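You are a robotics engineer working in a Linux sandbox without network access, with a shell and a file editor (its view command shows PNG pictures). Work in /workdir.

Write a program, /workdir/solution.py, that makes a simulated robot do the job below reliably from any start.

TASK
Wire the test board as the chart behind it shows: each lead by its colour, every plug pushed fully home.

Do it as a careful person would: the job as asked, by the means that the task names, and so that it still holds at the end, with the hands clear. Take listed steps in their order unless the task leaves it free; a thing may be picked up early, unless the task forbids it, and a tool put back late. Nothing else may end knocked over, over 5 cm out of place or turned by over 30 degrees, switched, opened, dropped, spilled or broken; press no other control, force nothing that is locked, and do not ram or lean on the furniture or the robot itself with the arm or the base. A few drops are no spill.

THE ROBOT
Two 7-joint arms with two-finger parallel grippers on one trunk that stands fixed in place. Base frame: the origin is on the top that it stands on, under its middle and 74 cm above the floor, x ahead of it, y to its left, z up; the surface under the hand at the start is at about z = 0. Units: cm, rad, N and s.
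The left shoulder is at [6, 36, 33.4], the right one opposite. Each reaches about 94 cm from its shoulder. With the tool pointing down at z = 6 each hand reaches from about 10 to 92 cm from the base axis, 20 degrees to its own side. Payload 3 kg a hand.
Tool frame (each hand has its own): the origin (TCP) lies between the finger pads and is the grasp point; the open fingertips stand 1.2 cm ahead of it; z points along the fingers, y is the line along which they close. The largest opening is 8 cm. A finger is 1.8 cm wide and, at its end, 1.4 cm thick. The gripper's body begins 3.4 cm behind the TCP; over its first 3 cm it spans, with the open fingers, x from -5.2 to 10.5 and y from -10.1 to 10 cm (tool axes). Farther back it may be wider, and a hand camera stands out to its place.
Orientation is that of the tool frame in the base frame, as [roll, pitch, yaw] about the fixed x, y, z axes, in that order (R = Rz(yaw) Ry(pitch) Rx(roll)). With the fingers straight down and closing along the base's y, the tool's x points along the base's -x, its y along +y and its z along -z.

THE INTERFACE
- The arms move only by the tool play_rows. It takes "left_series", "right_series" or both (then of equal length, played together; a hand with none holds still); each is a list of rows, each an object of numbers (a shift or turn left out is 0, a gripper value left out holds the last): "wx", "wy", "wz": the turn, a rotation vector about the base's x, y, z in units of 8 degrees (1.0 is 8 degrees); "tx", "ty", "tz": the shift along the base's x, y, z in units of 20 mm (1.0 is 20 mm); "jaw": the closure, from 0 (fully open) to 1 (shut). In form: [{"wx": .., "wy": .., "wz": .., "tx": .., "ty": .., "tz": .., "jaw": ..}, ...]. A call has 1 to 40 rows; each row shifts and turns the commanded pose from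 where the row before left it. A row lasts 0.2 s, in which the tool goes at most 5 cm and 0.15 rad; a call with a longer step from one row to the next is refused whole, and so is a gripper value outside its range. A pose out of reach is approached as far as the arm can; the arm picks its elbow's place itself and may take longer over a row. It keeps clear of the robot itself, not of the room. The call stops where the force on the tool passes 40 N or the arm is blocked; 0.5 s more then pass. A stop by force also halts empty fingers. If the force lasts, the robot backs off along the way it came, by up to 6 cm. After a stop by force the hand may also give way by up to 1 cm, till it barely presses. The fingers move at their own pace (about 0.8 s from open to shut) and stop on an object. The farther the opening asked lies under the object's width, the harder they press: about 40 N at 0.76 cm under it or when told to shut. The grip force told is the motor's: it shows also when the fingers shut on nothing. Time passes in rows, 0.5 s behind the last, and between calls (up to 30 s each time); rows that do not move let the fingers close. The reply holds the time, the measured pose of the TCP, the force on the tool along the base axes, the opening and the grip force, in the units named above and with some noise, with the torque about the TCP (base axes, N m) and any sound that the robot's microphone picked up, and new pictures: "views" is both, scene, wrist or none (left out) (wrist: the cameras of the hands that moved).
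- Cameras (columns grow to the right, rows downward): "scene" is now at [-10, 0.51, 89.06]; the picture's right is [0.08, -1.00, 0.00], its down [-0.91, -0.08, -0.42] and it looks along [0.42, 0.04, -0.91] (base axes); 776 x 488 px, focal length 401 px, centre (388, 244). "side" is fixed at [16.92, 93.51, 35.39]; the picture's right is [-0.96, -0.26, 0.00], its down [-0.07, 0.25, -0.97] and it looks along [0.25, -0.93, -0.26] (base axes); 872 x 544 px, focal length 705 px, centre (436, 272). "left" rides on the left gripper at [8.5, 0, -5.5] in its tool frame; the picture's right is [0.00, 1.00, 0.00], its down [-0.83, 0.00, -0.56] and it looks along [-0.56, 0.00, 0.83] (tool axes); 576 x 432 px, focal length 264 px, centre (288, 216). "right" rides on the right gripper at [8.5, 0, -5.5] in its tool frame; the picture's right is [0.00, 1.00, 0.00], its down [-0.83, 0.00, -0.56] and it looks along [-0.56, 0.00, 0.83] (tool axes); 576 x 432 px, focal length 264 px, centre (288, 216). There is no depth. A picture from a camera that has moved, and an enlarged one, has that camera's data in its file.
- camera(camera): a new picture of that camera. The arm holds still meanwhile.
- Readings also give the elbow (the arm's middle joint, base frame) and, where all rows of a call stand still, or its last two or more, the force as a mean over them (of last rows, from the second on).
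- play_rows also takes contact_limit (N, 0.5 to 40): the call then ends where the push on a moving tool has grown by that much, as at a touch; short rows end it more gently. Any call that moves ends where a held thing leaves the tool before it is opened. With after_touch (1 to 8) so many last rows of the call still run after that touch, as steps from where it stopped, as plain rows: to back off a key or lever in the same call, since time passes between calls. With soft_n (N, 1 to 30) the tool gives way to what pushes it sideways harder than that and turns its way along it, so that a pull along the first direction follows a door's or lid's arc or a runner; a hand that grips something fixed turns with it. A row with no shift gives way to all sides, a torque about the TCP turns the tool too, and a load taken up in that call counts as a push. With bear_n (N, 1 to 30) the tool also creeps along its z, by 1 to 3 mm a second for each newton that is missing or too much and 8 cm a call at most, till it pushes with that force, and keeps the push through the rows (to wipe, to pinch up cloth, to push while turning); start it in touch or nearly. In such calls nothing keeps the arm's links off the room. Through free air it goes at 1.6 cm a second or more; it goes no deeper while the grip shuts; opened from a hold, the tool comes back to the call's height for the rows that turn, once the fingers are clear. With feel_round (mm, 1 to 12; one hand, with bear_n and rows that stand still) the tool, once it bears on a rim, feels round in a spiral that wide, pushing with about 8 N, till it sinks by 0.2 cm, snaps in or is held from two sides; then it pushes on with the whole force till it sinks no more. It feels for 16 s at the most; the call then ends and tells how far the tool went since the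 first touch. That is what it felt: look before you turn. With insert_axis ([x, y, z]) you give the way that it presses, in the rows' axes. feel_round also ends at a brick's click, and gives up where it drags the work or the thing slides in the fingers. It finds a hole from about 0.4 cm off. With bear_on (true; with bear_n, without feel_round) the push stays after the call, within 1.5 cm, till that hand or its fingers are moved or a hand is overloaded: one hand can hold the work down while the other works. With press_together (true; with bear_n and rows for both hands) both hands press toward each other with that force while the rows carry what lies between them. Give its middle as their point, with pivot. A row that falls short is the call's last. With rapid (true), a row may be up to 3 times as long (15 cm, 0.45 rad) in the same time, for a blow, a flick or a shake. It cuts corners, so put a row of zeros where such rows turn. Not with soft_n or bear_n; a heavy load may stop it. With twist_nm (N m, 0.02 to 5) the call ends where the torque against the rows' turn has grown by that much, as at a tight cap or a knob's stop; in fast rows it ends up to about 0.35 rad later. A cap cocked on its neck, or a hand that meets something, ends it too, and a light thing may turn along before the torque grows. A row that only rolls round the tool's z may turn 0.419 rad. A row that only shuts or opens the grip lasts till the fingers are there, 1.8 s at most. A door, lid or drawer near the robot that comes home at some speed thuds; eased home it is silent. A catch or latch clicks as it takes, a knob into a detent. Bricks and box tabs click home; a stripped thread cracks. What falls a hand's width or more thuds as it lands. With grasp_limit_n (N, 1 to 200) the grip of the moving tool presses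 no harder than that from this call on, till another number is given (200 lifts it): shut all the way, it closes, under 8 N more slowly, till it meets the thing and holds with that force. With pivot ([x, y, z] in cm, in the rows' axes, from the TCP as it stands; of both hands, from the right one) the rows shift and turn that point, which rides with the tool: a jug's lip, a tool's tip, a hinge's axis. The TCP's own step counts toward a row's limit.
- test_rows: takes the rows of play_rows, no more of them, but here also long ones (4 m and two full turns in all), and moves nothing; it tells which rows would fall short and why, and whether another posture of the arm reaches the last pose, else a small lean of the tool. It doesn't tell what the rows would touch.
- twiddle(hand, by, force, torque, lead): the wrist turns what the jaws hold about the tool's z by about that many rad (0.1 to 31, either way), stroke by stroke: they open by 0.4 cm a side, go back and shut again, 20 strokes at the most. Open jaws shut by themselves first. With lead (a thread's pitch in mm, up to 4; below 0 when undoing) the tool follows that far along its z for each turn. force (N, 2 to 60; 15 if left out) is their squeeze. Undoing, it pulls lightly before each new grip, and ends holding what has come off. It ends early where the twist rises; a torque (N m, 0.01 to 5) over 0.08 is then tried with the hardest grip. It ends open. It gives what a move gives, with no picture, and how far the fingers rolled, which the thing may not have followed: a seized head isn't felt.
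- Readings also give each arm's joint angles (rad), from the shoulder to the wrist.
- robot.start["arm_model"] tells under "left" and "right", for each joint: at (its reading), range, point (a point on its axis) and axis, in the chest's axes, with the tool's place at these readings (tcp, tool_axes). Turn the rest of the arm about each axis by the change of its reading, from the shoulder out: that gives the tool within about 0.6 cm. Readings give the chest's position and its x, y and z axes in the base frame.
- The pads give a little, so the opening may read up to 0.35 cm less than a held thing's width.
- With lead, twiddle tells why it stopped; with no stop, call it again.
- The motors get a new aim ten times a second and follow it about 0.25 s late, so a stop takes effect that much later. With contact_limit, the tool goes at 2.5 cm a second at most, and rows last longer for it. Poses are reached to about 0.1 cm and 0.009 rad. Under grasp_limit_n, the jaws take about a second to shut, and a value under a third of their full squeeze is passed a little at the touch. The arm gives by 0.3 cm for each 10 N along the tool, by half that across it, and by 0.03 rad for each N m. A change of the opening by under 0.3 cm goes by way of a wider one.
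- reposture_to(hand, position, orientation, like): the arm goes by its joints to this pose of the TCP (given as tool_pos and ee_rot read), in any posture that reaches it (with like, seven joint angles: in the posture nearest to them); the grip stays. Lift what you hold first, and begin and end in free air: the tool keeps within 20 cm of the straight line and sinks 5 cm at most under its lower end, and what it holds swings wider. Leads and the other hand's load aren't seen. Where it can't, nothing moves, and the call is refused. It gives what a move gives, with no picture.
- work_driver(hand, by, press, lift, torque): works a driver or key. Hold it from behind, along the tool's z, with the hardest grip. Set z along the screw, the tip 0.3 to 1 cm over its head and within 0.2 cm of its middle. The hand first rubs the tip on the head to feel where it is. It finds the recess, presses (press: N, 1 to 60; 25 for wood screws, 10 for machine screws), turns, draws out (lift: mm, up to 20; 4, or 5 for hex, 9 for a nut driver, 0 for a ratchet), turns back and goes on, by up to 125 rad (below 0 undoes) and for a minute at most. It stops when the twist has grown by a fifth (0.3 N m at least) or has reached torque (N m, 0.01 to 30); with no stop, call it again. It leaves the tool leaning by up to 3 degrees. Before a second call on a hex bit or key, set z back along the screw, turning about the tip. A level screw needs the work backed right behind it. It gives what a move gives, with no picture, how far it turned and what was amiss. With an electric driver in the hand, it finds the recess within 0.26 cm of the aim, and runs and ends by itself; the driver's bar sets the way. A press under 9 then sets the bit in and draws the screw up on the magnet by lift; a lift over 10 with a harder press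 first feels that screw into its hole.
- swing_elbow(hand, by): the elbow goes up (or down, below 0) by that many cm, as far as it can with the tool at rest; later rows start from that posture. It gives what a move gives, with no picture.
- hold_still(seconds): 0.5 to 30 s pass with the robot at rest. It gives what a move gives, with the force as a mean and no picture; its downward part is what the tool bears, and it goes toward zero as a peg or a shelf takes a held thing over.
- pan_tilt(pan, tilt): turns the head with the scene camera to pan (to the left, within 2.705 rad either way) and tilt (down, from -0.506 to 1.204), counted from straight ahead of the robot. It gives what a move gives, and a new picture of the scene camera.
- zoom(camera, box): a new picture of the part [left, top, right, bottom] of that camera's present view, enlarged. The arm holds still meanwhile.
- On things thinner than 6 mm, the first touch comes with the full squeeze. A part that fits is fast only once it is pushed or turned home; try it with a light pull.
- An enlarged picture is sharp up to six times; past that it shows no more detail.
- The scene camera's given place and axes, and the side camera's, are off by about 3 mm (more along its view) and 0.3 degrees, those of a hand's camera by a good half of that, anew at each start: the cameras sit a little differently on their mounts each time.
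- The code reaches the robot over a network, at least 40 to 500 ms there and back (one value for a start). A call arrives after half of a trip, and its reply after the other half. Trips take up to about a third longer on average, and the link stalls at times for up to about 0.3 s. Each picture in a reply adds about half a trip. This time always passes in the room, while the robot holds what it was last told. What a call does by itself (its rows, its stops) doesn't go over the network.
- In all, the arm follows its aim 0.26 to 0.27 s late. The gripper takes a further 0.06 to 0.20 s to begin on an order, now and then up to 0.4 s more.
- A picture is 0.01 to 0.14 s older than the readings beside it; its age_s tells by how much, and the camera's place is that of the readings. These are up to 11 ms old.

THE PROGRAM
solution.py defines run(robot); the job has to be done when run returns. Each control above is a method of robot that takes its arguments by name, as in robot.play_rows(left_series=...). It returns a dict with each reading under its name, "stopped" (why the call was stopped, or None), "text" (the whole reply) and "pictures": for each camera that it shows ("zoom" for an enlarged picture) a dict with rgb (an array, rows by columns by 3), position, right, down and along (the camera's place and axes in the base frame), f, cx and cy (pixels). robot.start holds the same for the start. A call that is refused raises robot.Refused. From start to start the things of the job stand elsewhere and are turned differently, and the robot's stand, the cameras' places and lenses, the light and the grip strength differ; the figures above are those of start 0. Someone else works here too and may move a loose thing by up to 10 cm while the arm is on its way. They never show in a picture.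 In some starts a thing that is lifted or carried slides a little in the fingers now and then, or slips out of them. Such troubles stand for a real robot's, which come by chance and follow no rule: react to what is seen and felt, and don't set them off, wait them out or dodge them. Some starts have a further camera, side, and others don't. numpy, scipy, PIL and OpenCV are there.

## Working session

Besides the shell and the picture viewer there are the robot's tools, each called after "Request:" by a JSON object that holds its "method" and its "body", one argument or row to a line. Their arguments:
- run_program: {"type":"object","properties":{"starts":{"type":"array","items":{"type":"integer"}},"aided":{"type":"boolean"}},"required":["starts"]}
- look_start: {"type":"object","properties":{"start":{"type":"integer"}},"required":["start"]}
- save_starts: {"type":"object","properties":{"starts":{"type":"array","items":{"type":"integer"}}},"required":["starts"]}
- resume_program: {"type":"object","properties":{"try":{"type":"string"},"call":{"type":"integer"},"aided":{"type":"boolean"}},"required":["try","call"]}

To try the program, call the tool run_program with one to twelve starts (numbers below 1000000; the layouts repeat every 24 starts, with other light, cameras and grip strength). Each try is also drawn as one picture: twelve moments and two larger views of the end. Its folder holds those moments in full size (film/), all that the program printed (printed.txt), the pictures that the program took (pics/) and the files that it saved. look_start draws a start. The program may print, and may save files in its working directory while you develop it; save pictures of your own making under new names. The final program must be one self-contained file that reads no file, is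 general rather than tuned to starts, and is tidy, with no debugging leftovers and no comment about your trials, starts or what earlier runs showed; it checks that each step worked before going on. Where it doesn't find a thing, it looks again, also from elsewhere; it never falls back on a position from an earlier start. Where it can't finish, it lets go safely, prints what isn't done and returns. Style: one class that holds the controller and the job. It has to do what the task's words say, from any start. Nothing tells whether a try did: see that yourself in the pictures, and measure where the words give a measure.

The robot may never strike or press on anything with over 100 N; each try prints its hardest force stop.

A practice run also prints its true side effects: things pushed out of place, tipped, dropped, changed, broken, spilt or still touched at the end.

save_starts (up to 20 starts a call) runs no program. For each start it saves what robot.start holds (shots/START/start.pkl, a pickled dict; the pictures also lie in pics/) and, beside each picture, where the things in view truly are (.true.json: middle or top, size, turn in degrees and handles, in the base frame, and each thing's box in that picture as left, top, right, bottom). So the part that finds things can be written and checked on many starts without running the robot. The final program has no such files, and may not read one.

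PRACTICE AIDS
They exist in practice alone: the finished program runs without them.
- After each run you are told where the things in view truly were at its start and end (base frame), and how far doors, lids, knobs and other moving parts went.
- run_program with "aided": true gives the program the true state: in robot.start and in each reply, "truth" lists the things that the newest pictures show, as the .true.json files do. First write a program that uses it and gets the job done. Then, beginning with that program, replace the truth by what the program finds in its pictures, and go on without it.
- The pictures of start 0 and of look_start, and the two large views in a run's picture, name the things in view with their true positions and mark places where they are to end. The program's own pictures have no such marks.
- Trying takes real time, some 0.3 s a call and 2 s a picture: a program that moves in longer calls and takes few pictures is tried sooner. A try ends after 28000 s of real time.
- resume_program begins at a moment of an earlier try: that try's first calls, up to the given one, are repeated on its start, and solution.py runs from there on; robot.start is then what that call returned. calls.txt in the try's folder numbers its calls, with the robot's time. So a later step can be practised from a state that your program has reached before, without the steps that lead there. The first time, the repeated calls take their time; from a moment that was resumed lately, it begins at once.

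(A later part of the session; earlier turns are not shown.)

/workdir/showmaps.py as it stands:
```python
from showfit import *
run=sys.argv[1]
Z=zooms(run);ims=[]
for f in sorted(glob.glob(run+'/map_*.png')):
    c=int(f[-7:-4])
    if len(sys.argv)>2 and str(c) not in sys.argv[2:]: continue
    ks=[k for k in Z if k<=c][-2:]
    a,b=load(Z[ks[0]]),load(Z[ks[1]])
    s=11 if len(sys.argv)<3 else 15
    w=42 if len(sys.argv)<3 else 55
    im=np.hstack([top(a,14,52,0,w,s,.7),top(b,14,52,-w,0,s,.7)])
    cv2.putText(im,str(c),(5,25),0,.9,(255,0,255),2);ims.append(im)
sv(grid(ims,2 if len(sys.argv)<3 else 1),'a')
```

```bash
cd /workdir && cat > lg.sh <<'E'
#!/bin/sh
grep -v -e "] measure" -e "reposture" -e "set_opening 2.0" -e "set_opening 1.9" -e "set_opening 1.6" -e "sank and bears.*snap" $1/log.txt | sed -e 's/colour=//g; s/centre=//g; s/ *opening=[0-9.]*//; s/  */ /g' | cut -c1-${2:-170}
E
chmod +x lg.sh; ./lg.sh runs/012_start0 | grep -v "fit .*0\.[6-9][0-9] err"; sed -i 's/s=11 if/s=8 if/; s/grid(ims,2 if/grid(ims,3 if/; s/w=42 if/w=41 if/' showmaps.py; python showmaps.py runs/012_start0
```

```text
[15] plugs g(36,20,35|1.3|3.4r) w(33,-6,16|1.3|3.7l) r(22,-27,-26|1.3|3.9l) w(30,4,14|1.3|4.0l) r(26,-17,-24|1.3|4.6l) g(42,12,33|1.3|4.9l) b(38,30,25|1.3|6.7r) b(34,39,2
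[16] > wire ({green [35.61 19.86 0.75] yaw=0.61} {green across=25.98} {hand=right skew=0.00 lean=0.21 back=0.35 slack=1.50 clear=0.13})
[34] plugs g(42,12,-8|1.3|-0.8l) w(30,4,14|1.3|0.8l) w(33,-6,16|1.3|1.0l) r(22,-27,-26|1.3|1.2l) r(26,-17,-24|1.3|2.0l) b(33,39,27|1.3|3.5r) y(27,-2,-9|1.3|6.2l) y(26,-10
[35] > wire ({green [41.79 12.13 0.75] yaw=-0.15} {green across=9.70} {hand=left skew=0.15 lean=0.31 back=0.35 slack=1.50 clear=0.13})
[54] plugs w(30,4,14|1.3|0.5l) w(33,-6,16|1.3|0.8l) r(22,-27,-26|1.3|1.0l) r(26,-17,-24|1.3|1.8l) b(34,39,27|1.3|3.3r) y(27,-2,-9|1.3|4.6l) y(26,-10,-5|1.3|5.2l) b(38,30,
[55] > wire ({white [30.48 3.94 0.75] yaw=0.24} {white across=-0.14} {hand=left skew=0.00 lean=0.21 back=0.35 slack=1.50 clear=0.13})
[73] plugs w(34,-6,12|1.3|-5.1l) r(22,-27,-26|1.3|1.3l) r(26,-17,-24|1.3|2.0l) b(33,39,27|1.3|3.6r) y(27,-1,-13|1.3|4.5l) y(26,-10,-6|1.3|5.2l) b(38,30,25|1.3|7.6r)
[74] > wire ({white [33.83 -6.23 0.75] yaw=0.21} {white across=-19.74} {hand=left skew=0.00 lean=0.21 back=0.35 slack=1.50 clear=0.13})
[92] plugs y(31,-8,-22|1.3|0.9l) y(26,-10,-4|1.3|1.3l) b(34,39,27|1.3|2.7r) r(22,-27,-26|1.3|5.1l) r(26,-17,-24|1.3|5.8l) b(38,30,25|1.3|6.8r)
[93] > wire ({yellow [30.84 -7.62 0.75] yaw=-0.39} {yellow across=6.42} {hand=left skew=0.00 lean=0.21 back=0.35 slack=0.80 clear=0.55})
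[111] plugs y(27,-10,-65|1.3|-5.3l) r(22,-27,-26|1.3|0.1l) r(26,-17,-24|1.3|0.9l) b(33,39,27|1.3|2.7r) b(38,30,25|1.3|6.8r)
[112] > wire ({yellow [ 26.9 -10.12 0.75] yaw=-1.14} {yellow across=-11.26} {hand=left skew=0.00 lean=0.21 back=0.35 slack=1.50 clear=0.55})
[121] set_opening 1.58
[130] plugs r(22,-27,-26|1.3|0.0l) r(26,-17,-24|1.3|0.7l) b(34,39,27|1.3|2.7r) b(38,30,25|1.3|6.7r)
[131] left hand would fall short: row 4, 5, 6, 7 (row 4: the arm would meet the other arm; short by 1.6 cm and 0.035 rad; another posture of the arm reaches the last pose
[132] > wire ({red [ 25.87 -17.15 0.75] yaw=-0.42} {red across=-3.46} {hand=left skew=0.00 lean=0.21 back=0.35 slack=1.50 clear=0.13})
[150] plugs r(23,-25,-93|1.3|-6.0l) b(34,39,27|1.3|2.7r) b(38,30,25|1.3|6.7r)
[151] > wire ({red [ 22.68 -25.29 0.75] yaw=-1.62} {red across=-28.18} {hand=left skew=0.00 lean=0.21 back=0.35 slack=1.50 clear=0.13})
[169] plugs b(34,39,27|1.3|2.7r) b(38,30,25|1.3|6.8r)
[170] > wire ({blue [33.5 39.36 0.75] yaw=0.47} {blue across=17.54} {hand=right skew=0.15 lean=0.42 back=0.35 slack=1.50 clear=0.13})
[188] plugs b(37,27,68|1.1|-1.0X)
[188] > pull_out ({blue [37.09 26.94 0.75] yaw=1.19})
[192] set_opening 0.30
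[193] play_rows right [28.23, 20.82, 2.47] [1.0, 0.8, 0.3] 0.25 the force on the tool changed by as much as was asked; the c 
[194] set_opening 2.22
[197] plugs b(36,29,65|1.1|-0.6r)
[198] > wire ({blue [35.8 29.3 0.75] yaw=1.13} {blue across=3.10} {hand=right skew=-0.60 lean=0.21 back=0.85 slack=1.50 clear=0.55})
[207] set_opening 1.58
[208] play_rows right [36.76, 6.28, 6.93] [-0.3, 3.5, 0.0] 1.59 the force on the tool changed by as much as was asked; the c 
[208] > put_down (right {blue [35.8 29.3 0.75] yaw=1.13})
[210] play_rows right [31.75, 10.21, 2.1] [0.1, 0.0, 1.6] 1.58 the force on the tool changed by as much as was asked; the c 
[211] set_opening 2.99
[211] ! wire the lead was held back on its way
[215] plugs b(33,14,53|1.3|-1.0X)
[215] > pull_out ({blue [32.59 14.25 0.75] yaw=0.92})
[218] play_rows right [30.27, 10.05, 1.58] [-0.3, -0.5, 2.0] 2.19 the force on the tool changed by as much as was asked; the c 
[219] set_opening 0.32
[220] play_rows right [29.12, 10.24, 2.44] [2.1, 1.0, -0.2] 0.32 the force on the tool changed by as much as was asked; the c 
[221] set_opening 2.23
[224] plugs b(32,14,59|1.3|2.0X)
[224] > pull_out ({blue [31.7 14.39 0.75] yaw=1.03})
[228] set_opening 0.27
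[229] play_rows right [28.44, 10.72, 2.53] [2.4, 1.7, 0.1] 0.28 the force on the tool changed by as much as was asked; the c 
[230] set_opening 2.19
[231] play_rows right [39.98, -61.96, 42.4] [-0.3, -0.3, -0.2] 2.19 pop 
[234] > search ()
[242] play_rows right [40.0, -62.02, 42.19] [0.4, -0.6, 0.1] 8.0 thud 
[242] plugs b(42,12,-40|1.2|-1.0X)
[242] > pull_out ({blue [41.58 11.5 0.75] yaw=-0.69})
[245] play_rows left [36.45, 14.75, 1.6] [-0.5, -0.1, 2.2] 2.15 the force on the tool changed by as much as was asked; the c 
[246] set_opening 0.36
[247] play_rows left [32.41, 15.78, 2.42] [2.7, 3.4, 0.1] 0.36 the force on the tool changed by as much as was asked; the c 
[248] set_opening 2.14
[251] plugs b(30,17,151|1.3|-6.0r)
[252] > wire ({blue [29.66 16.65 0.75] yaw=2.64} {blue across=3.10} {hand=right skew=0.00 lean=0.21 back=0.35 slack=1.50 clear=0.13})
[254] fit [-0.41 -0.09 -0.08] 0.28 err [-0.17 0.04 -0.97] tilt 50 rise 0.0
[254] ! wire the blue plug is no longer where it was
[259] plugs b(30,17,151|1.3|-4.8l)
[260] left hand would fall short: row 4, 5, 6, 7, 8 (row 4: the arm would meet the robot's body; short by 2.8 cm and 0.489 rad; another posture of the arm reaches the las
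[261] > wire ({blue [29.66 16.65 0.75] yaw=2.64} {blue across=3.10} {hand=right skew=0.00 lean=0.21 back=0.35 slack=1.50 clear=0.13})
[263] fit [-0.41 -0.08 -0.1 ] 0.25 err [-0.17 0.06 -0.97] tilt 50 rise 0.0
[263] ! wire the blue plug is no longer where it was
[268] plugs b(30,17,151|1.3|-3.8l)
[269] left hand would fall short: row 4, 5, 6, 7, 8 (row 4: the arm would meet the robot's body; short by 2.8 cm and 0.489 rad; another posture of the arm reaches the las
[270] > wire ({blue [29.66 16.65 0.75] yaw=2.64} {blue across=3.10} {hand=right skew=0.00 lean=0.21 back=0.35 slack=1.50 clear=0.13})
[272] fit [-0.36 0.06 -0.24] 0.27 err [-0.11 0.21 -0.97] tilt 50 rise 0.0
[272] ! wire the blue plug is no longer where it was
[277] plugs b(30,17,151|1.3|-2.8l)
[278] left hand would fall short: row 4, 5, 6, 7, 8 (row 4: the arm would meet the robot's body; short by 2.8 cm and 0.489 rad; another posture of the arm reaches the las
[278] > pull_out ({blue [29.66 16.65 0.75] yaw=2.64})
[281] play_rows right [33.41, 14.29, 1.91] [-1.0, 0.4, 3.6] 2.23 the force on the tool changed by as much as was asked; the c 
[281] ! pull_out the fingers met something beside the blue cable
[284] end 681.0 ['r', 'r', 'l', 'l', None, 'l', 'l', 'l', 'l', 'l']
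```

View /workdir/v/a.png

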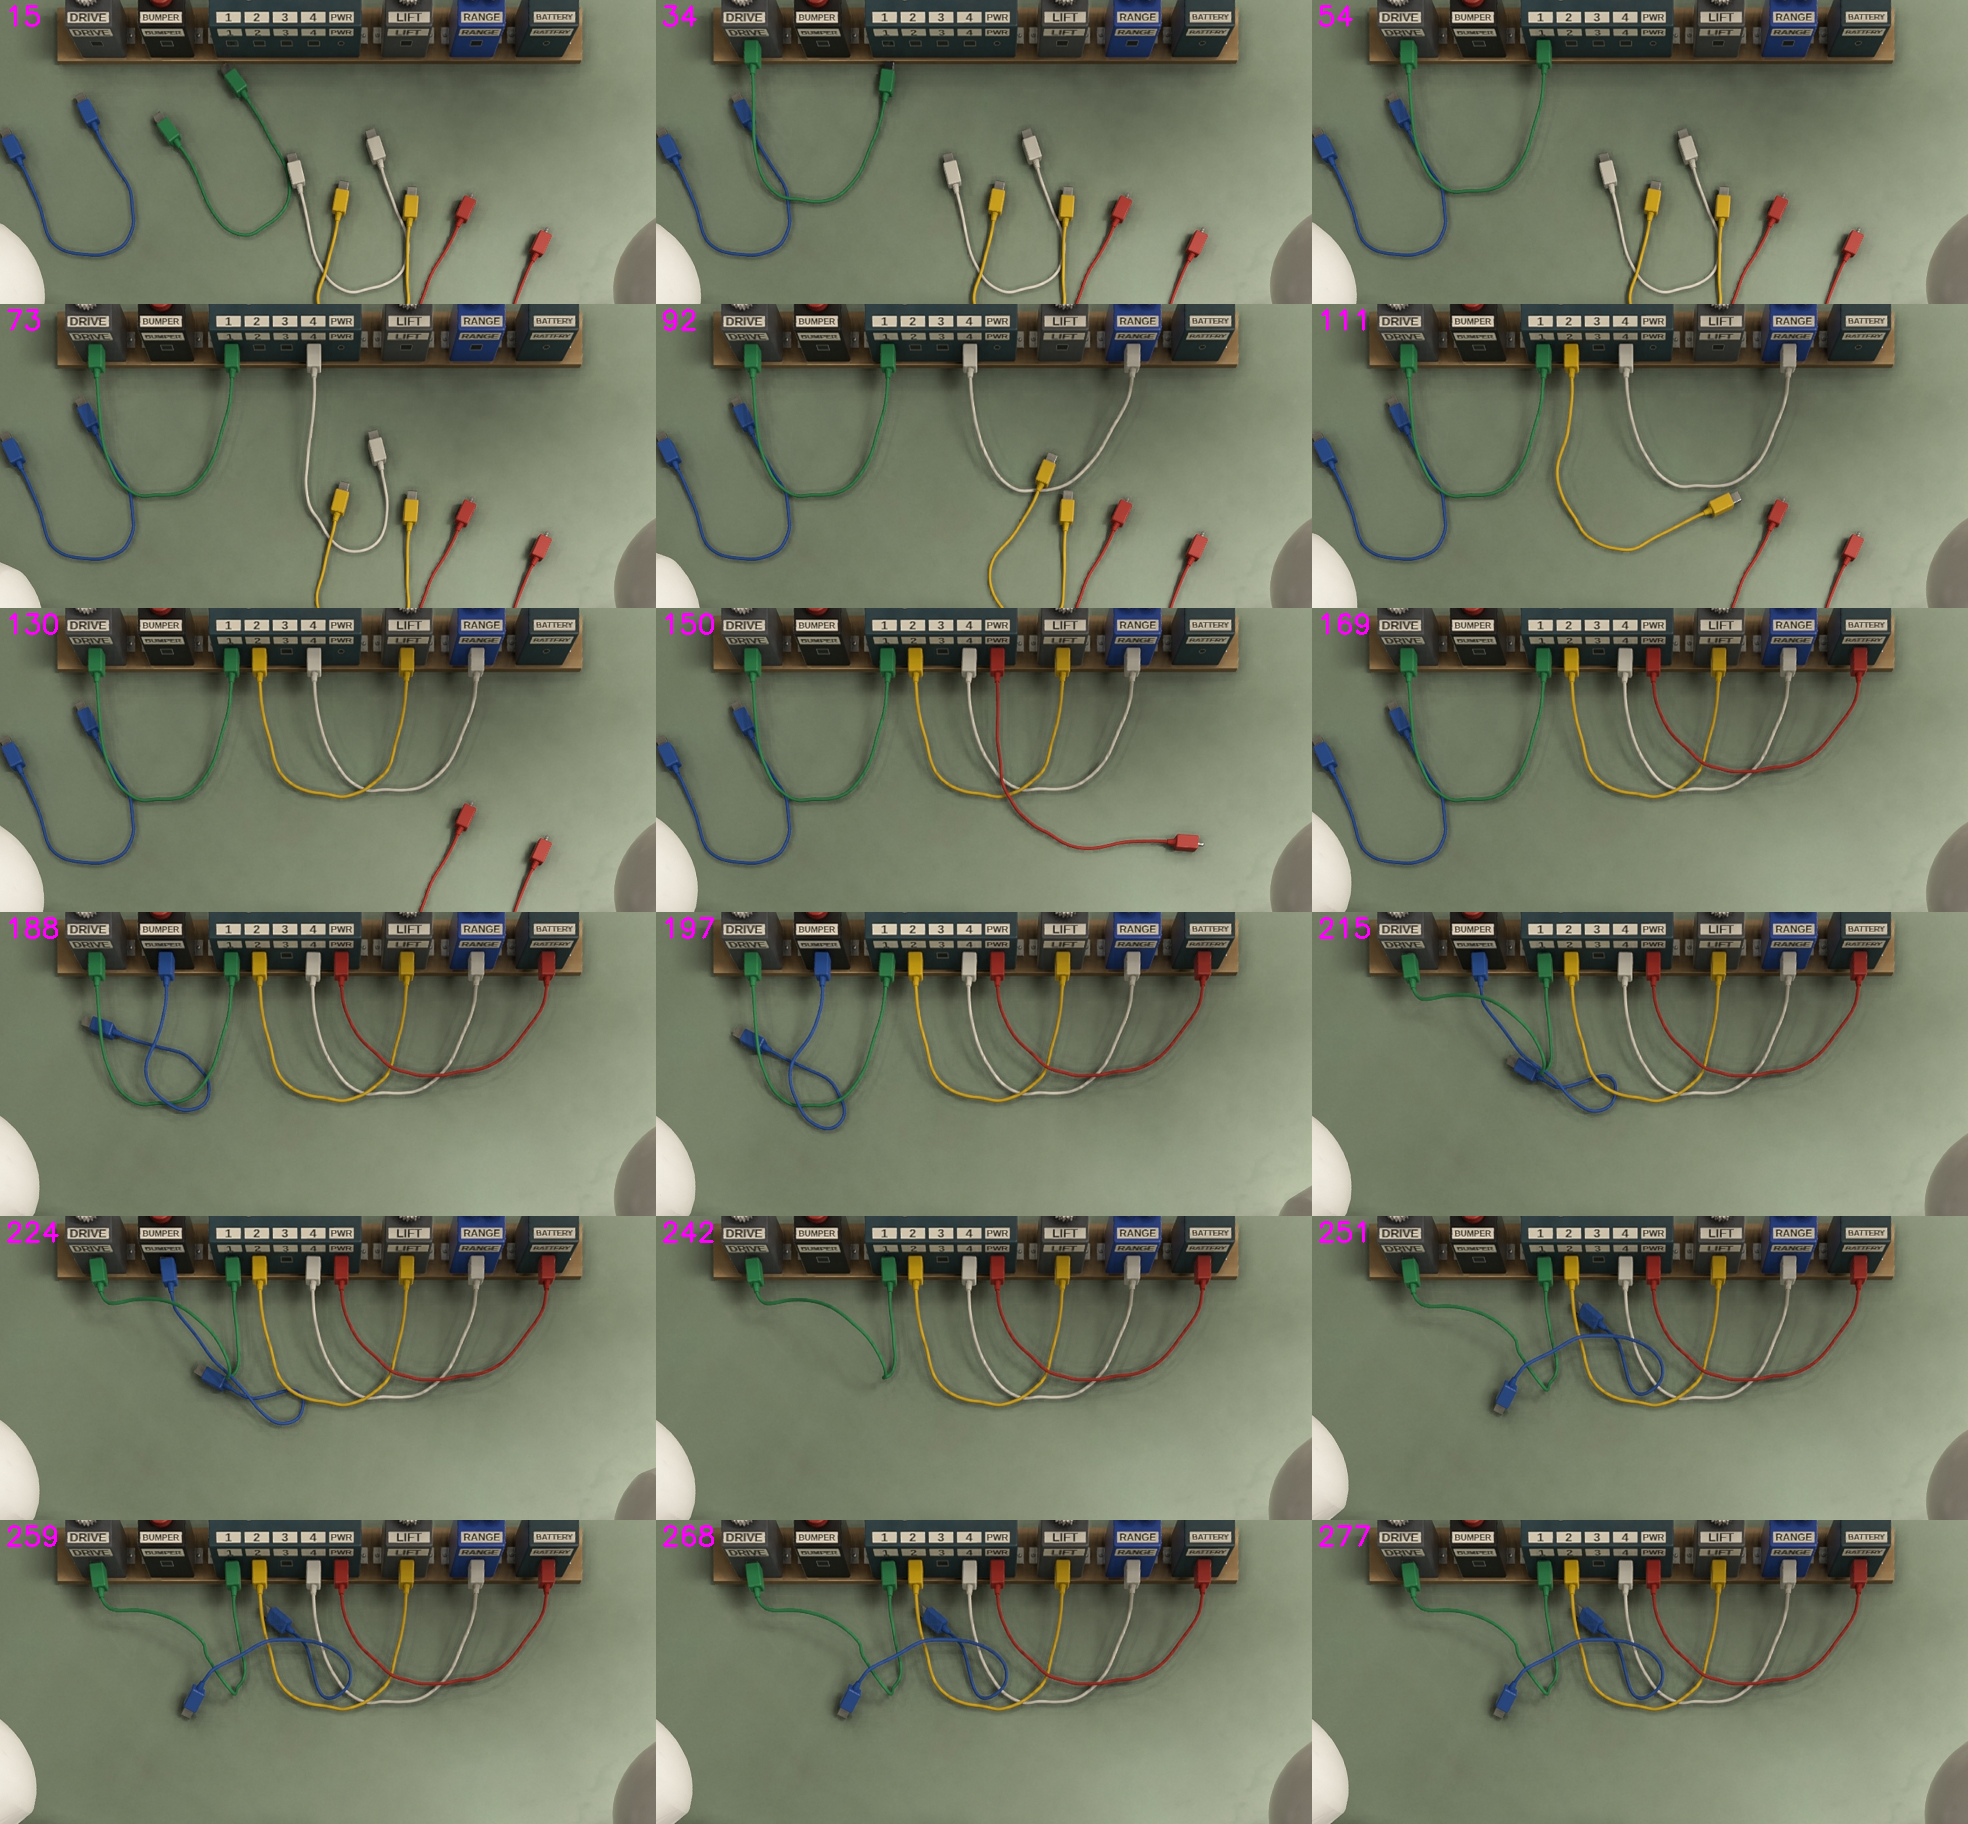

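```bash
cd /workdir && cat build.sh && wc -l src/* && cat src/10_head.py && cat src/20_vision.py
```

```text
#!/bin/sh
cd /workdir
if [ "$1" = final ]; then cat src/10_head.py src/20_vision.py src/30_job.py > solution.py
else cat src/10_head.py src/20_vision.py src/30_job.py src/90_dev.py $1 > solution.py; fi
python -c "import ast;ast.parse(open('solution.py').read());exec(open('src/10_head.py').read()+open('src/20_vision.py').read()+open('src/30_job.py').read())"
   55 src/10_head.py
  391 src/20_vision.py
  571 src/30_job.py
   83 src/90_dev.py
 1100 total
"""Wires the test board as the chart behind it shows.

The head camera reads the chart and the sockets' labels and maps the leads on the table.
The hand cameras measure the sockets and each plug, on the table and in the fingers.
Lengths are in cm, angles in rad, forces in N.
"""
from itertools import permutations
from types import SimpleNamespace

import cv2
import numpy as np
from scipy.ndimage import distance_transform_edt, median_filter
from scipy.optimize import linear_sum_assignment
from scipy.spatial.transform import Rotation

HANDS = ("left", "right")
UP = np.array([0.0, 0.0, 1.0])
TOOL_DOWN = np.diag([-1.0, 1.0, -1.0])

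# Colours as (log R/G, log B/G), counted from the table's own, which cancels a camera's cast.
TINTS = {"red": (1.05, 0.04), "yellow": (0.28, -1.35), "green": (-0.77, -0.31),
         "blue": (-0.41, 0.74), "white": (0.11, 0.09)}

# A plug's own axes: x toward its tip, z up; the origin is the middle of its body.
BODY = np.array([1.4, 0.85, 0.75])      # half sizes
BEVEL = 0.16
BOOT_END = 2.4                          # behind the origin
TIP_LENGTH = {"square": 1.28, "round": 1.0}

# The board's own axes: depth into its front, across to the left, up.
SOCKET_Z, DEVICE_TOP, KNOB_TOP, PLANK_TOP = 4.0, 7.0, 8.4, 1.0
LABEL_DEPTH, PLANK_LIP = 1.0, 0.5
OUTLINE = {"square": (1.34, 0.95), "round": (0.72, 0.72)}

# The map of the table: a view from straight above.
MAP_X, MAP_Y, MAP_SCALE = (8.0, 58.0), (-60.0, 60.0), 10


# The hand.
ROW_KEYS = ("tx", "ty", "tz", "wx", "wy", "wz")
LEAN = 0.21                             # of the fingers toward the board, so that the hand clears it
FINGER_END, FINGER_HALF, FINGER_THICK = 1.25, 0.9, 1.42
HELD_WIDTH = (1.52, 1.72)
SHOULDER = {"left": (6.0, 36.0, 33.4), "right": (6.0, -36.0, 33.4)}
WRIST_BACK, WRIST_ASIDE = 20.7, 8.8     # from the TCP to the wrist's centre
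PARK = {"left": (40.0, 62.0, 42.0), "right": (40.0, -62.0, 42.0)}
FLIGHT_Z, CARRY_Z = 12.0, 6.8

# Ways to take a plug, the plainest first: cost, skew of the hand against the plug, its lean,
# how far behind the plug's middle it grips, and how much wider than the plug it opens.
GRIPS = sorted((4 * skew ** 2 + abs(skew) + lean_cost + back_cost + slack_cost, skew, lean, back, slack)
               for skew in np.linspace(-0.6, 0.6, 9)
               for lean, lean_cost in ((LEAN, 0.0), (0.12, 0.3), (0.31, 0.2), (0.42, 0.5))
               for back, back_cost in ((0.35, 0.0), (0.85, 0.4))
               for slack, slack_cost in ((1.5, 0.0), (0.8, 0.3)))

# ---------------------------------------------------------------- geometry

def wrap(angle):
    return (angle + np.pi) % (2 * np.pi) - np.pi


def heading(yaw):
    return np.array([np.cos(yaw), np.sin(yaw), 0.0])


def turned(yaw, rise=0.0, roll=0.0):
    """Axes whose x points along yaw and is raised by rise."""
    angles = np.stack(np.broadcast_arrays(roll, -np.asarray(rise), yaw), -1)
    return Rotation.from_euler("xyz", angles).as_matrix()


def tool_axes(yaw, lean=0.0):
    """Fingers down, their tips leaning along yaw, the camera trailing."""
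    return turned(yaw, lean) @ TOOL_DOWN


def at_height(point, z):
    return np.array([point[0], point[1], z])


def cube(half):
    """Six points round the origin that span a ball of this radius."""
    return half * np.vstack([np.eye(3), -np.eye(3)])


def project(pic, points):
    rel = np.asarray(points, float) - pic["position"]
    depth = np.maximum(rel @ pic["along"], 1e-3)
    return np.stack([pic["cx"] + pic["f"] * (rel @ pic["right"]) / depth,
                     pic["cy"] + pic["f"] * (rel @ pic["down"]) / depth], -1)


def triangulate(pics, pixels):
    """The point nearest to the rays of these pixels, and by how much it misses them."""
    rays = np.array([pic["along"] + ((u - pic["cx"]) * pic["right"] + (v - pic["cy"]) * pic["down"]) / pic["f"]
                     for pic, (u, v) in zip(pics, pixels)])
    across = np.array([np.eye(3) - np.outer(ray, ray) / (ray @ ray) for ray in rays])
    eyes = np.array([pic["position"] for pic in pics])
    point = np.linalg.solve(across.sum(0), np.einsum("nij,nj->i", across, eyes))
    return point, np.linalg.norm(np.einsum("nij,nj->ni", across, point - eyes), axis=1).max()


def sample(image, pixels, outside=0.0):
    """The image's values at pixel positions given as an array of rows by columns by 2."""
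    pixels = (np.clip(pixels, -1e4, 1e4) - 0.5).astype(np.float32)
    return cv2.remap(image, pixels[..., 0], pixels[..., 1], cv2.INTER_LINEAR,
                     borderMode=cv2.BORDER_CONSTANT, borderValue=(outside,) * 4)


def map_pixels(points):
    points = np.asarray(points, float)
    return np.stack([MAP_Y[1] - points[..., 1], MAP_X[1] - points[..., 0]], -1) * MAP_SCALE


def map_points(z):
    xs = MAP_X[1] - (np.arange((MAP_X[1] - MAP_X[0]) * MAP_SCALE) + 0.5) / MAP_SCALE
    ys = MAP_Y[1] - (np.arange((MAP_Y[1] - MAP_Y[0]) * MAP_SCALE) + 0.5) / MAP_SCALE
    x, y = np.meshgrid(xs, ys, indexing="ij")
    return np.stack([x, y, np.full_like(x, z)], -1)


def lattice(xs, ys, z=0.0):
    """The points of a level grid, as a list."""
    return np.array([(x, y, z) for x in xs for y in ys], float)


# ---------------------------------------------------------------- colours

def ramp(value, low, high):
    return np.clip((value - low) / (high - low), 0, 1)


def table_shade(pic):
    """The log colour of the table in front of the board."""
    spots = lattice(np.arange(20, 42, 0.7), np.arange(-34, 34, 0.7))
    colours = sample(pic["rgb"].astype(np.float32), project(pic, spots)[None], np.nan)[0]
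    return np.nanmedian(np.log(colours + 4), 0)


def tints(rgb, shade):
    """Per pixel: log R/G, log B/G and log brightness, each less the table's."""
    log = np.log(np.asarray(rgb, np.float32) + 4) - shade.astype(np.float32)
    return np.stack([log[..., 0] - log[..., 1], log[..., 2] - log[..., 1], log.mean(-1)], -1)


def likeness(tint, target):
    """From 0 to 1: how well each pixel matches a colour, in any light."""
    size = np.hypot(*target)
    along = (tint[..., 0] * target[0] + tint[..., 1] * target[1]) / size
    aside = np.abs(tint[..., 0] * target[1] - tint[..., 1] * target[0]) / size
    if size < 0.2:
        match = ramp(along, 0.03, 0.09) * ramp(along, 0.34, 0.24) * ramp(aside, 0.17, 0.1)
    else:
        match = ramp(along, 0.2 * size, 0.6 * size) * ramp(aside - 0.25 * along, 0.18, 0.08)
    return match.astype(np.float32)


def plug_view(pic, shade, colour, centre):
    """Four values a pixel: how well it may show the plug near centre, and its log colour."""
    rgb = cv2.GaussianBlur(pic["rgb"].astype(np.float32), (0, 0), 1.0)
    tint = tints(rgb, shade)
    core = sample(tint, project(pic, centre + 0.5 * (np.indices((3, 3, 3)).reshape(3, -1).T - 1))[None])[0]
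    brightness = tint[..., 2] - np.percentile(core[:, 2], 70)
    if colour == "white":
        match = ramp(np.linalg.norm(tint[..., :2] - TINTS[colour], axis=-1), 0.2, 0.07) * ramp(brightness, -0.65, -0.3)
    else:
        match = likeness(tint, np.multiply(TINTS[colour], 0.7)) * ramp(brightness, -1.2, -0.7)
    return np.dstack([match, np.log(rgb + 8)]).astype(np.float32)


# ---------------------------------------------------------------- chart and labels

def lettering(rgb, corners):
    """The word inside a light quadrilateral, scaled to a standard size, and its shape."""
    corners = np.float32(corners)
    width = np.linalg.norm(corners[1] - corners[0]) / np.linalg.norm(corners[3] - corners[0])
    size = (int(60 * width), 60)
    frame = np.float32([(0, 0), (size[0], 0), size, (0, size[1])])
    grey = cv2.warpPerspective(cv2.cvtColor(rgb, cv2.COLOR_RGB2GRAY),
                               cv2.getPerspectiveTransform(corners, frame), size)[5:-5, 4:-4]
    paper, dark = np.percentile(grey, 80), np.percentile(grey, 2)
    if paper - dark < 20:
        return None
    ink = ramp(grey.astype(np.float32), paper, dark).astype(np.float32)
    moments = cv2.moments(ramp(ink, 0.35, 0.7))
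    middle = np.array([moments["m10"], moments["m01"]]) / moments["m00"] + 0.5
    spread = np.sqrt(np.array([moments["mu20"], moments["mu02"]]) / moments["m00"]) + 1e-3
    steps = np.stack(np.meshgrid(np.linspace(-2.1, 2.1, 90), np.linspace(-1.8, 1.8, 24)), -1)
    word = cv2.GaussianBlur(sample(cv2.blur(ink, (2, 2)), middle + steps * spread), (0, 0), 1.3)
    word = (word - word.mean()).ravel()
    return SimpleNamespace(ink=word / np.linalg.norm(word), shape=np.log(spread[0] / spread[1]))


def same_word(one, other):
    return float(one.ink @ other.ink) - 0.3 * max(0.0, abs(one.shape - other.shape) - 0.2)


def quadrilaterals(mask, least_area, most_area):
    """Corners, clockwise from the top left, of the four-sided patches of a mask."""
    count, parts, stats, _ = cv2.connectedComponentsWithStats(mask.astype(np.uint8), connectivity=4)
    found = []
    for index in range(1, count):
        left, top, width, height, area = stats[index]
        inside = 0 < left < mask.shape[1] - width and 0 < top < mask.shape[0] - height
        if not inside or not 0.4 * least_area < area < most_area or width > 8 * height:
            continue
        rows, columns = np.nonzero(parts[top:top + height, left:left + width] == index)
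        hull = cv2.convexHull(np.stack([columns + left, rows + top], 1).astype(np.float32))[:, 0]
        corners = hull[np.argmax(hull @ np.array([(-1, 1, 1, -1), (-1, -1, 1, 1)]), 0)]
        hull_area = cv2.contourArea(hull)
        if least_area < hull_area < min(most_area, 1.15 * cv2.contourArea(corners)):
            found.append(corners)
    return found


def read_chart(pic):
    """The chart's rows, each a colour with the two words that it joins."""
    rgb = pic["rgb"]
    grey = cv2.GaussianBlur(cv2.cvtColor(rgb, cv2.COLOR_RGB2GRAY), (0, 0), 0.6).astype(np.float32)
    paper = cv2.morphologyEx(grey, cv2.MORPH_CLOSE, np.ones((15, 15), np.uint8))
    light = (grey > 0.86 * paper) & (grey > 0.75 * np.median(grey))
    boxes = [(box, lettering(rgb, box)) for box in quadrilaterals(light, 1100, 9000)]
    boxes = [(box, word) for box, word in boxes if word and np.ptp(box[:, 1]) > 20]
    rows = []
    for box, word in boxes:
        start, height = box[1:3].mean(0), np.ptp(box[:, 1])
        for other, other_word in boxes:
            span = other[[0, 3]].mean(0) - start
            if span[0] < 3 * height or abs(span[1]) > 0.5 * height:
                continue
            band = start + np.linspace(0.15, 0.85, 15)[None, :, None] * span + 0.5
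            beside = band + (0, 0.38 * height)
            colour, blank = (np.median(np.log(sample(rgb, line)[0] + 4.0), 0) for line in (band, beside))
            tint = tints(np.exp(colour) - 4, blank)[:2] + TINTS["white"]
            name = min(TINTS, key=lambda name: np.linalg.norm(tint - TINTS[name]))
            rows.append(SimpleNamespace(colour=name, words=(word, other_word)))
    return rows


def read_labels(pic, middle):
    """The labels on the devices' tops about this point: their places and words."""
    scale = 25
    ahead, across = np.meshgrid(-np.arange(-9, 9, 1 / scale), -np.arange(-19, 19, 1 / scale), indexing="ij")
    points = np.stack([middle[0] + ahead, middle[1] + across, np.full_like(ahead, DEVICE_TOP)], -1)
    pixels = project(pic, points)
    rgb = sample(pic["rgb"], pixels)
    white = rgb.min(2).astype(np.float32)
    light = white > 0.62 * cv2.dilate(cv2.blur(white, (5, 5)), np.ones((scale, scale), np.uint8))
    light &= white > 0.55 * np.percentile(white, 97)
    labels = []
    for box in quadrilaterals(light, 2.2 * scale ** 2, 7.5 * scale ** 2):
        column, row = np.round(box.mean(0)).astype(int)
        width, height = (np.linalg.norm(box[k] - box[0]) / scale for k in (1, 3))
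        whole = 12 < pixels[row, [int(box[0, 0]), int(box[1, 0])], 0].min() and \
            pixels[row, int(box[1, 0]), 0] < pic["rgb"].shape[1] - 12
        word = lettering(rgb, box)
        if whole and word and 1.0 < height < 1.5 and 2.3 < width < 5.4:
            labels.append(SimpleNamespace(place=points[row, column], word=word))
    return labels


def find_outline(pic, centre, yaw, shape, window):
    """The pixel at the middle of a socket's bright outline near centre, and its contrast."""
    scale, half = 40, 1.0
    steps = np.arange(-round((window + half) * scale), round((window + half) * scale) + 1) / scale
    across = turned(yaw)[:, 1]
    points = centre + steps[None, :, None] * across + steps[:, None, None] * UP
    grey = sample(np.log(pic["rgb"].mean(2, dtype=np.float32) + 10), project(pic, points), 4.0)
    offsets = np.abs(np.arange(-half * scale, half * scale + 1) / scale)
    z, y = np.meshgrid(offsets, offsets, indexing="ij")
    width, height = OUTLINE[shape]
    off_line = np.hypot(y, z) - width / 2 if shape == "round" else np.maximum(y - width / 2, z - height / 2)
    line, margin = np.exp(-(off_line / 0.06) ** 2), np.exp(-(off_line / 0.16) ** 2)
    kernel = (line / line.sum() - margin / margin.sum()).astype(np.float32)
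    ridge = np.minimum(cv2.morphologyEx(grey, cv2.MORPH_TOPHAT, np.ones((11, 11), np.uint8)), 0.45)
    response = cv2.matchTemplate(ridge, kernel, cv2.TM_CCORR)
    peak = np.unravel_index(np.argmax(response), response.shape)
    near = np.maximum(response - 0.75 * response[peak], 0)
    rows, columns = np.indices(response.shape)
    near *= np.hypot(rows - peak[0], columns - peak[1]) < 6
    if near.sum() <= 0:
        return project(pic, centre), 0.0
    shift = [(near * index).sum() / near.sum() / scale - window for index in (rows, columns)]
    return project(pic, centre + shift[0] * UP + shift[1] * across), float(response[peak])


# ---------------------------------------------------------------- plugs and cables

def colour_maps(views, shade, covered):
    """For each colour, where on the table's map it shows. A view is a picture and its rows in use."""
    points = map_points(0.7)
    tint = np.zeros(points.shape, np.float32)
    seen = np.zeros(points.shape[:2], np.float32)
    for pic, rows in views:
        pixels = project(pic, points)
        margin = np.minimum(pixels, (pic["rgb"].shape[1], rows) - pixels).min(-1)
        better = (margin > np.maximum(seen, 1.5)) & ~covered
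        rgb = cv2.GaussianBlur(pic["rgb"].astype(np.float32), (0, 0), 0.6)
        tint[better], seen[better] = tints(sample(rgb, pixels), shade)[better], margin[better]
    nearest_seen = distance_transform_edt(seen[2::5, 2::5] == 0, return_distances=False, return_indices=True)
    ground = median_filter(tint[2::5, 2::5][tuple(nearest_seen)], (15, 17, 1))
    tint -= cv2.resize(ground, seen.shape[::-1])
    maps = {name: likeness(tint, target) * (seen > 0) for name, target in TINTS.items()}
    maps["white"] *= ramp(tint[..., 2], 0.05, 0.2)
    return maps


def plug_pattern():
    """Spots round a plug seen from above, weighted by whether its colour belongs there."""
    groups = [(lattice(np.linspace(-1.15, 1.15, 6), np.linspace(-0.6, 0.6, 4)), 1.0),
              (lattice(np.linspace(-3.2, -1.7, 5), [0.0]), 0.35),
              (lattice(np.linspace(-1.2, 1.2, 5), [-1.35, 1.35]), -0.5),
              (lattice([-2.2, -2.6], [-0.8, 0.8]), -0.25),
              (lattice([2.1], [-0.8, 0.0, 0.8]), -0.1),
              (lattice([3.3, 3.8], [-0.2, 0.0, 0.2]), -0.2)]
    return (np.concatenate([spots for spots, _ in groups]),
            np.concatenate([np.full(len(spots), weight / len(spots)) for spots, weight in groups]))


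def find_plugs(mask, colour):
    """The plugs in one colour's map, the clearest first."""
    thickness = cv2.distanceTransform((mask > 0.4).astype(np.uint8), cv2.DIST_L2, 5) / MAP_SCALE
    ridge = (thickness > 0.45) & (thickness > cv2.dilate(thickness, np.ones((5, 5), np.uint8)) - 0.12)
    centres = map_points(BODY[2])[ridge & (thickness < 2.0)]
    centres = centres[::1 + len(centres) // 1500]
    if not len(centres):
        return []
    spots, weights = plug_pattern()
    yaws = np.radians(np.arange(-180, 180, 4))
    scores = np.stack([sample(mask, map_pixels(centres[:, None] + spots @ turned(yaw).T)) @ weights
                       for yaw in yaws], 1)
    plugs = []
    while scores.max() > 0.62:
        best, turn = np.unravel_index(np.argmax(scores), scores.shape)
        near = np.linalg.norm(centres - centres[best], axis=1) < 1.5
        share = np.maximum(scores - scores[best, turn] + 0.04, 0) * near[:, None]
        share *= np.abs(wrap(yaws - yaws[turn])) < 0.5
        plugs.append(SimpleNamespace(
            colour=colour, score=float(scores[best, turn]), centre=share.sum(1) @ centres / share.sum(),
            yaw=float(np.angle(share.sum(0) @ np.exp(1j * yaws)))))
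        offsets = np.abs((centres - plugs[-1].centre) @ turned(plugs[-1].yaw))
        scores[near | ((offsets[:, 0] < 3.6) & (offsets[:, 1] < 1.3))] = 0
    return plugs


def trace_cable(mask, plug, length):
    """Points every half cm along a plug's cable, from the boot on, with the yaw toward the plug."""
    point, yaw, missed, path = plug.centre - (BOOT_END - 0.5) * heading(plug.yaw), plug.yaw, 0, []
    bends = np.linspace(-0.4, 0.4, 17)
    while len(path) < 2 * length and missed < 5:
        ways = -np.stack([heading(yaw + bend) for bend in bends])
        ahead = point + ways[:, None] * np.linspace(0.4, 1.6, 5)[:, None]
        support = sample(mask, map_pixels(ahead)).mean(1)
        best = np.argmax(support - 0.3 * bends ** 2)
        missed = missed + 1 if support[best] < 0.25 else 0
        point, yaw = point + 0.5 * ways[best], yaw + bends[best]
        path.append((point, yaw))
    return path[:len(path) - missed]


def box_edges():
    """Spots on the edges of a plug's body, short of its bevel, and each edge's direction."""
    spots, ways = [], []
    for axis, way in enumerate(np.eye(3)):
        for corner in ((0, -1, -1), (0, -1, 1), (0, 1, -1), (0, 1, 1)):
            for step in np.linspace(-1, 1, 8):
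                spots.append((np.roll(corner, axis) + step * way) * (BODY - BEVEL))
                ways.append(way)
    return np.array(spots), np.array(ways)


def outline_match(pic, view, centres, axes, margin):
    """For each pose of a plug's body: how well its outline parts the plug from the rest."""
    spots, ways = box_edges()
    eye = np.einsum("nji,nj->ni", axes, pic["position"] - centres)
    normals = np.cross(ways, eye[:, None] - spots)
    normals /= np.linalg.norm(normals, axis=-1, keepdims=True)
    outward = np.sign(spots) * (1 - ways)
    normals *= np.sign((normals * outward).sum(-1, keepdims=True))
    on_rim = ramp((normals * outward + ways).min(-1), -0.06, 0.0)
    inside, outside = (
        sample(view, project(pic, centres[:, None] + (spots + reach * normals) @ axes.transpose(0, 2, 1)))
        for reach in (BEVEL - margin, BEVEL + margin))
    step = np.tanh(np.linalg.norm((inside - outside)[..., 1:], axis=-1) / 0.5)
    parting = inside[..., 0] - outside[..., 0] + step * ramp(inside[..., 0], -0.2, 0.5)
    return 0.5 * (parting * on_rim).sum(1) / np.maximum(on_rim.sum(1), 1)


def fit_plug(pic, shade, colour, poses, spread):
    """The pose of a plug's body that best fits the picture, with its score from 0 to 1.

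    poses turns rows of parameters into centres and axes; zero is the pose that is expected,
    and spread tells how far from it each parameter is likely to be.
    """
    random = np.random.default_rng(0)
    mean, scatter = np.zeros(len(spread)), np.eye(len(spread))
    expected = poses(mean[None])[0][0]
    view = plug_view(pic, shade, colour, expected)
    scale = pic["f"] / np.linalg.norm(expected - pic["position"])
    for margin in (0.3, 0.22, 0.16, 0.12, 0.09, 0.07, 0.05, 0.05, 0.05):
        trials = random.multivariate_normal(mean, scatter, 600)
        blurred = cv2.GaussianBlur(view, (0, 0), 0.5 * margin * scale)
        scores = outline_match(pic, blurred, *poses(trials * spread), margin)
        best = trials[np.argsort(scores - 0.015 * np.log1p(trials ** 2).sum(1))[-45:]]
        mean, scatter = best.mean(0), 1.6 * np.cov(best.T) + 1e-5 * np.eye(len(spread))
    centres, axes = poses(mean[None] * spread)
    score = outline_match(pic, view, centres, axes, 0.08)[0]
    return SimpleNamespace(centre=centres[0], axes=axes[0], values=mean * spread, score=float(score))


# ---------------------------------------------------------------- the hand

def hand_points(opening):
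    """Points on the underside of the gripper and its camera, in the tool's frame."""
    fingers = opening / 2 + np.array([0.0, 0.7, FINGER_THICK])
    return np.concatenate([
        lattice((-FINGER_HALF, 0.0, FINGER_HALF), np.r_[fingers, -fingers], FINGER_END),
        lattice((-1.1, 0.0, 1.1), np.linspace(-1, 1, 11) * (opening / 2 + 2.4), -2.2),
        lattice((-1.8, 0.0, 1.8), np.linspace(-10.1, 10.1, 21), -3.4),
        lattice((-2.6, 2.6), np.linspace(-10.1, 10.1, 21), -6.5),
        lattice((-5.3, -3.8, -2.3), (-1.7, 0.0, 1.7), -4.3),
        lattice((6.0, 8.0, 9.6), (-2.2, 0.0, 2.2), -5.0),
        lattice((10.9,), (-2.2, 0.0, 2.2), -6.9)])


def strain(hand, position, axes):
    """How far a pose takes an arm beyond its easy range, folded up or stretched out."""
    wrist = position - WRIST_BACK * axes[:, 2] - SHOULDER[hand]
    reach = np.hypot(np.hypot(*wrist[:2]) - WRIST_ASIDE, wrist[2])
    return 0.15 * max(0.0, 30 - reach) + 0.6 * max(0.0, reach - 66)


def finger_prints(opening):
    """The ground that the fingers stand on and sweep as they close, x along their lean."""
    across = np.arange(0.8, opening / 2 + FINGER_THICK + 0.3, 0.2)
    return lattice(np.linspace(-1.0, 1.4, 11), np.r_[across, -across])


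def grip_pose(plug, grip):
    """Completes a grip with the tool's pose and opening for a plug that lies there."""
    grip.axes = tool_axes(plug.yaw + grip.skew, grip.lean)
    height = grip.clear + FINGER_END * np.cos(grip.lean) + FINGER_HALF * np.sin(grip.lean)
    grip.position = at_height(plug.centre - grip.back * heading(plug.yaw + grip.skew), height)
    grip.opening = 2 * (BODY[1] + FINGER_HALF * abs(np.sin(grip.skew))) / np.cos(grip.skew) + grip.slack
    return grip
```

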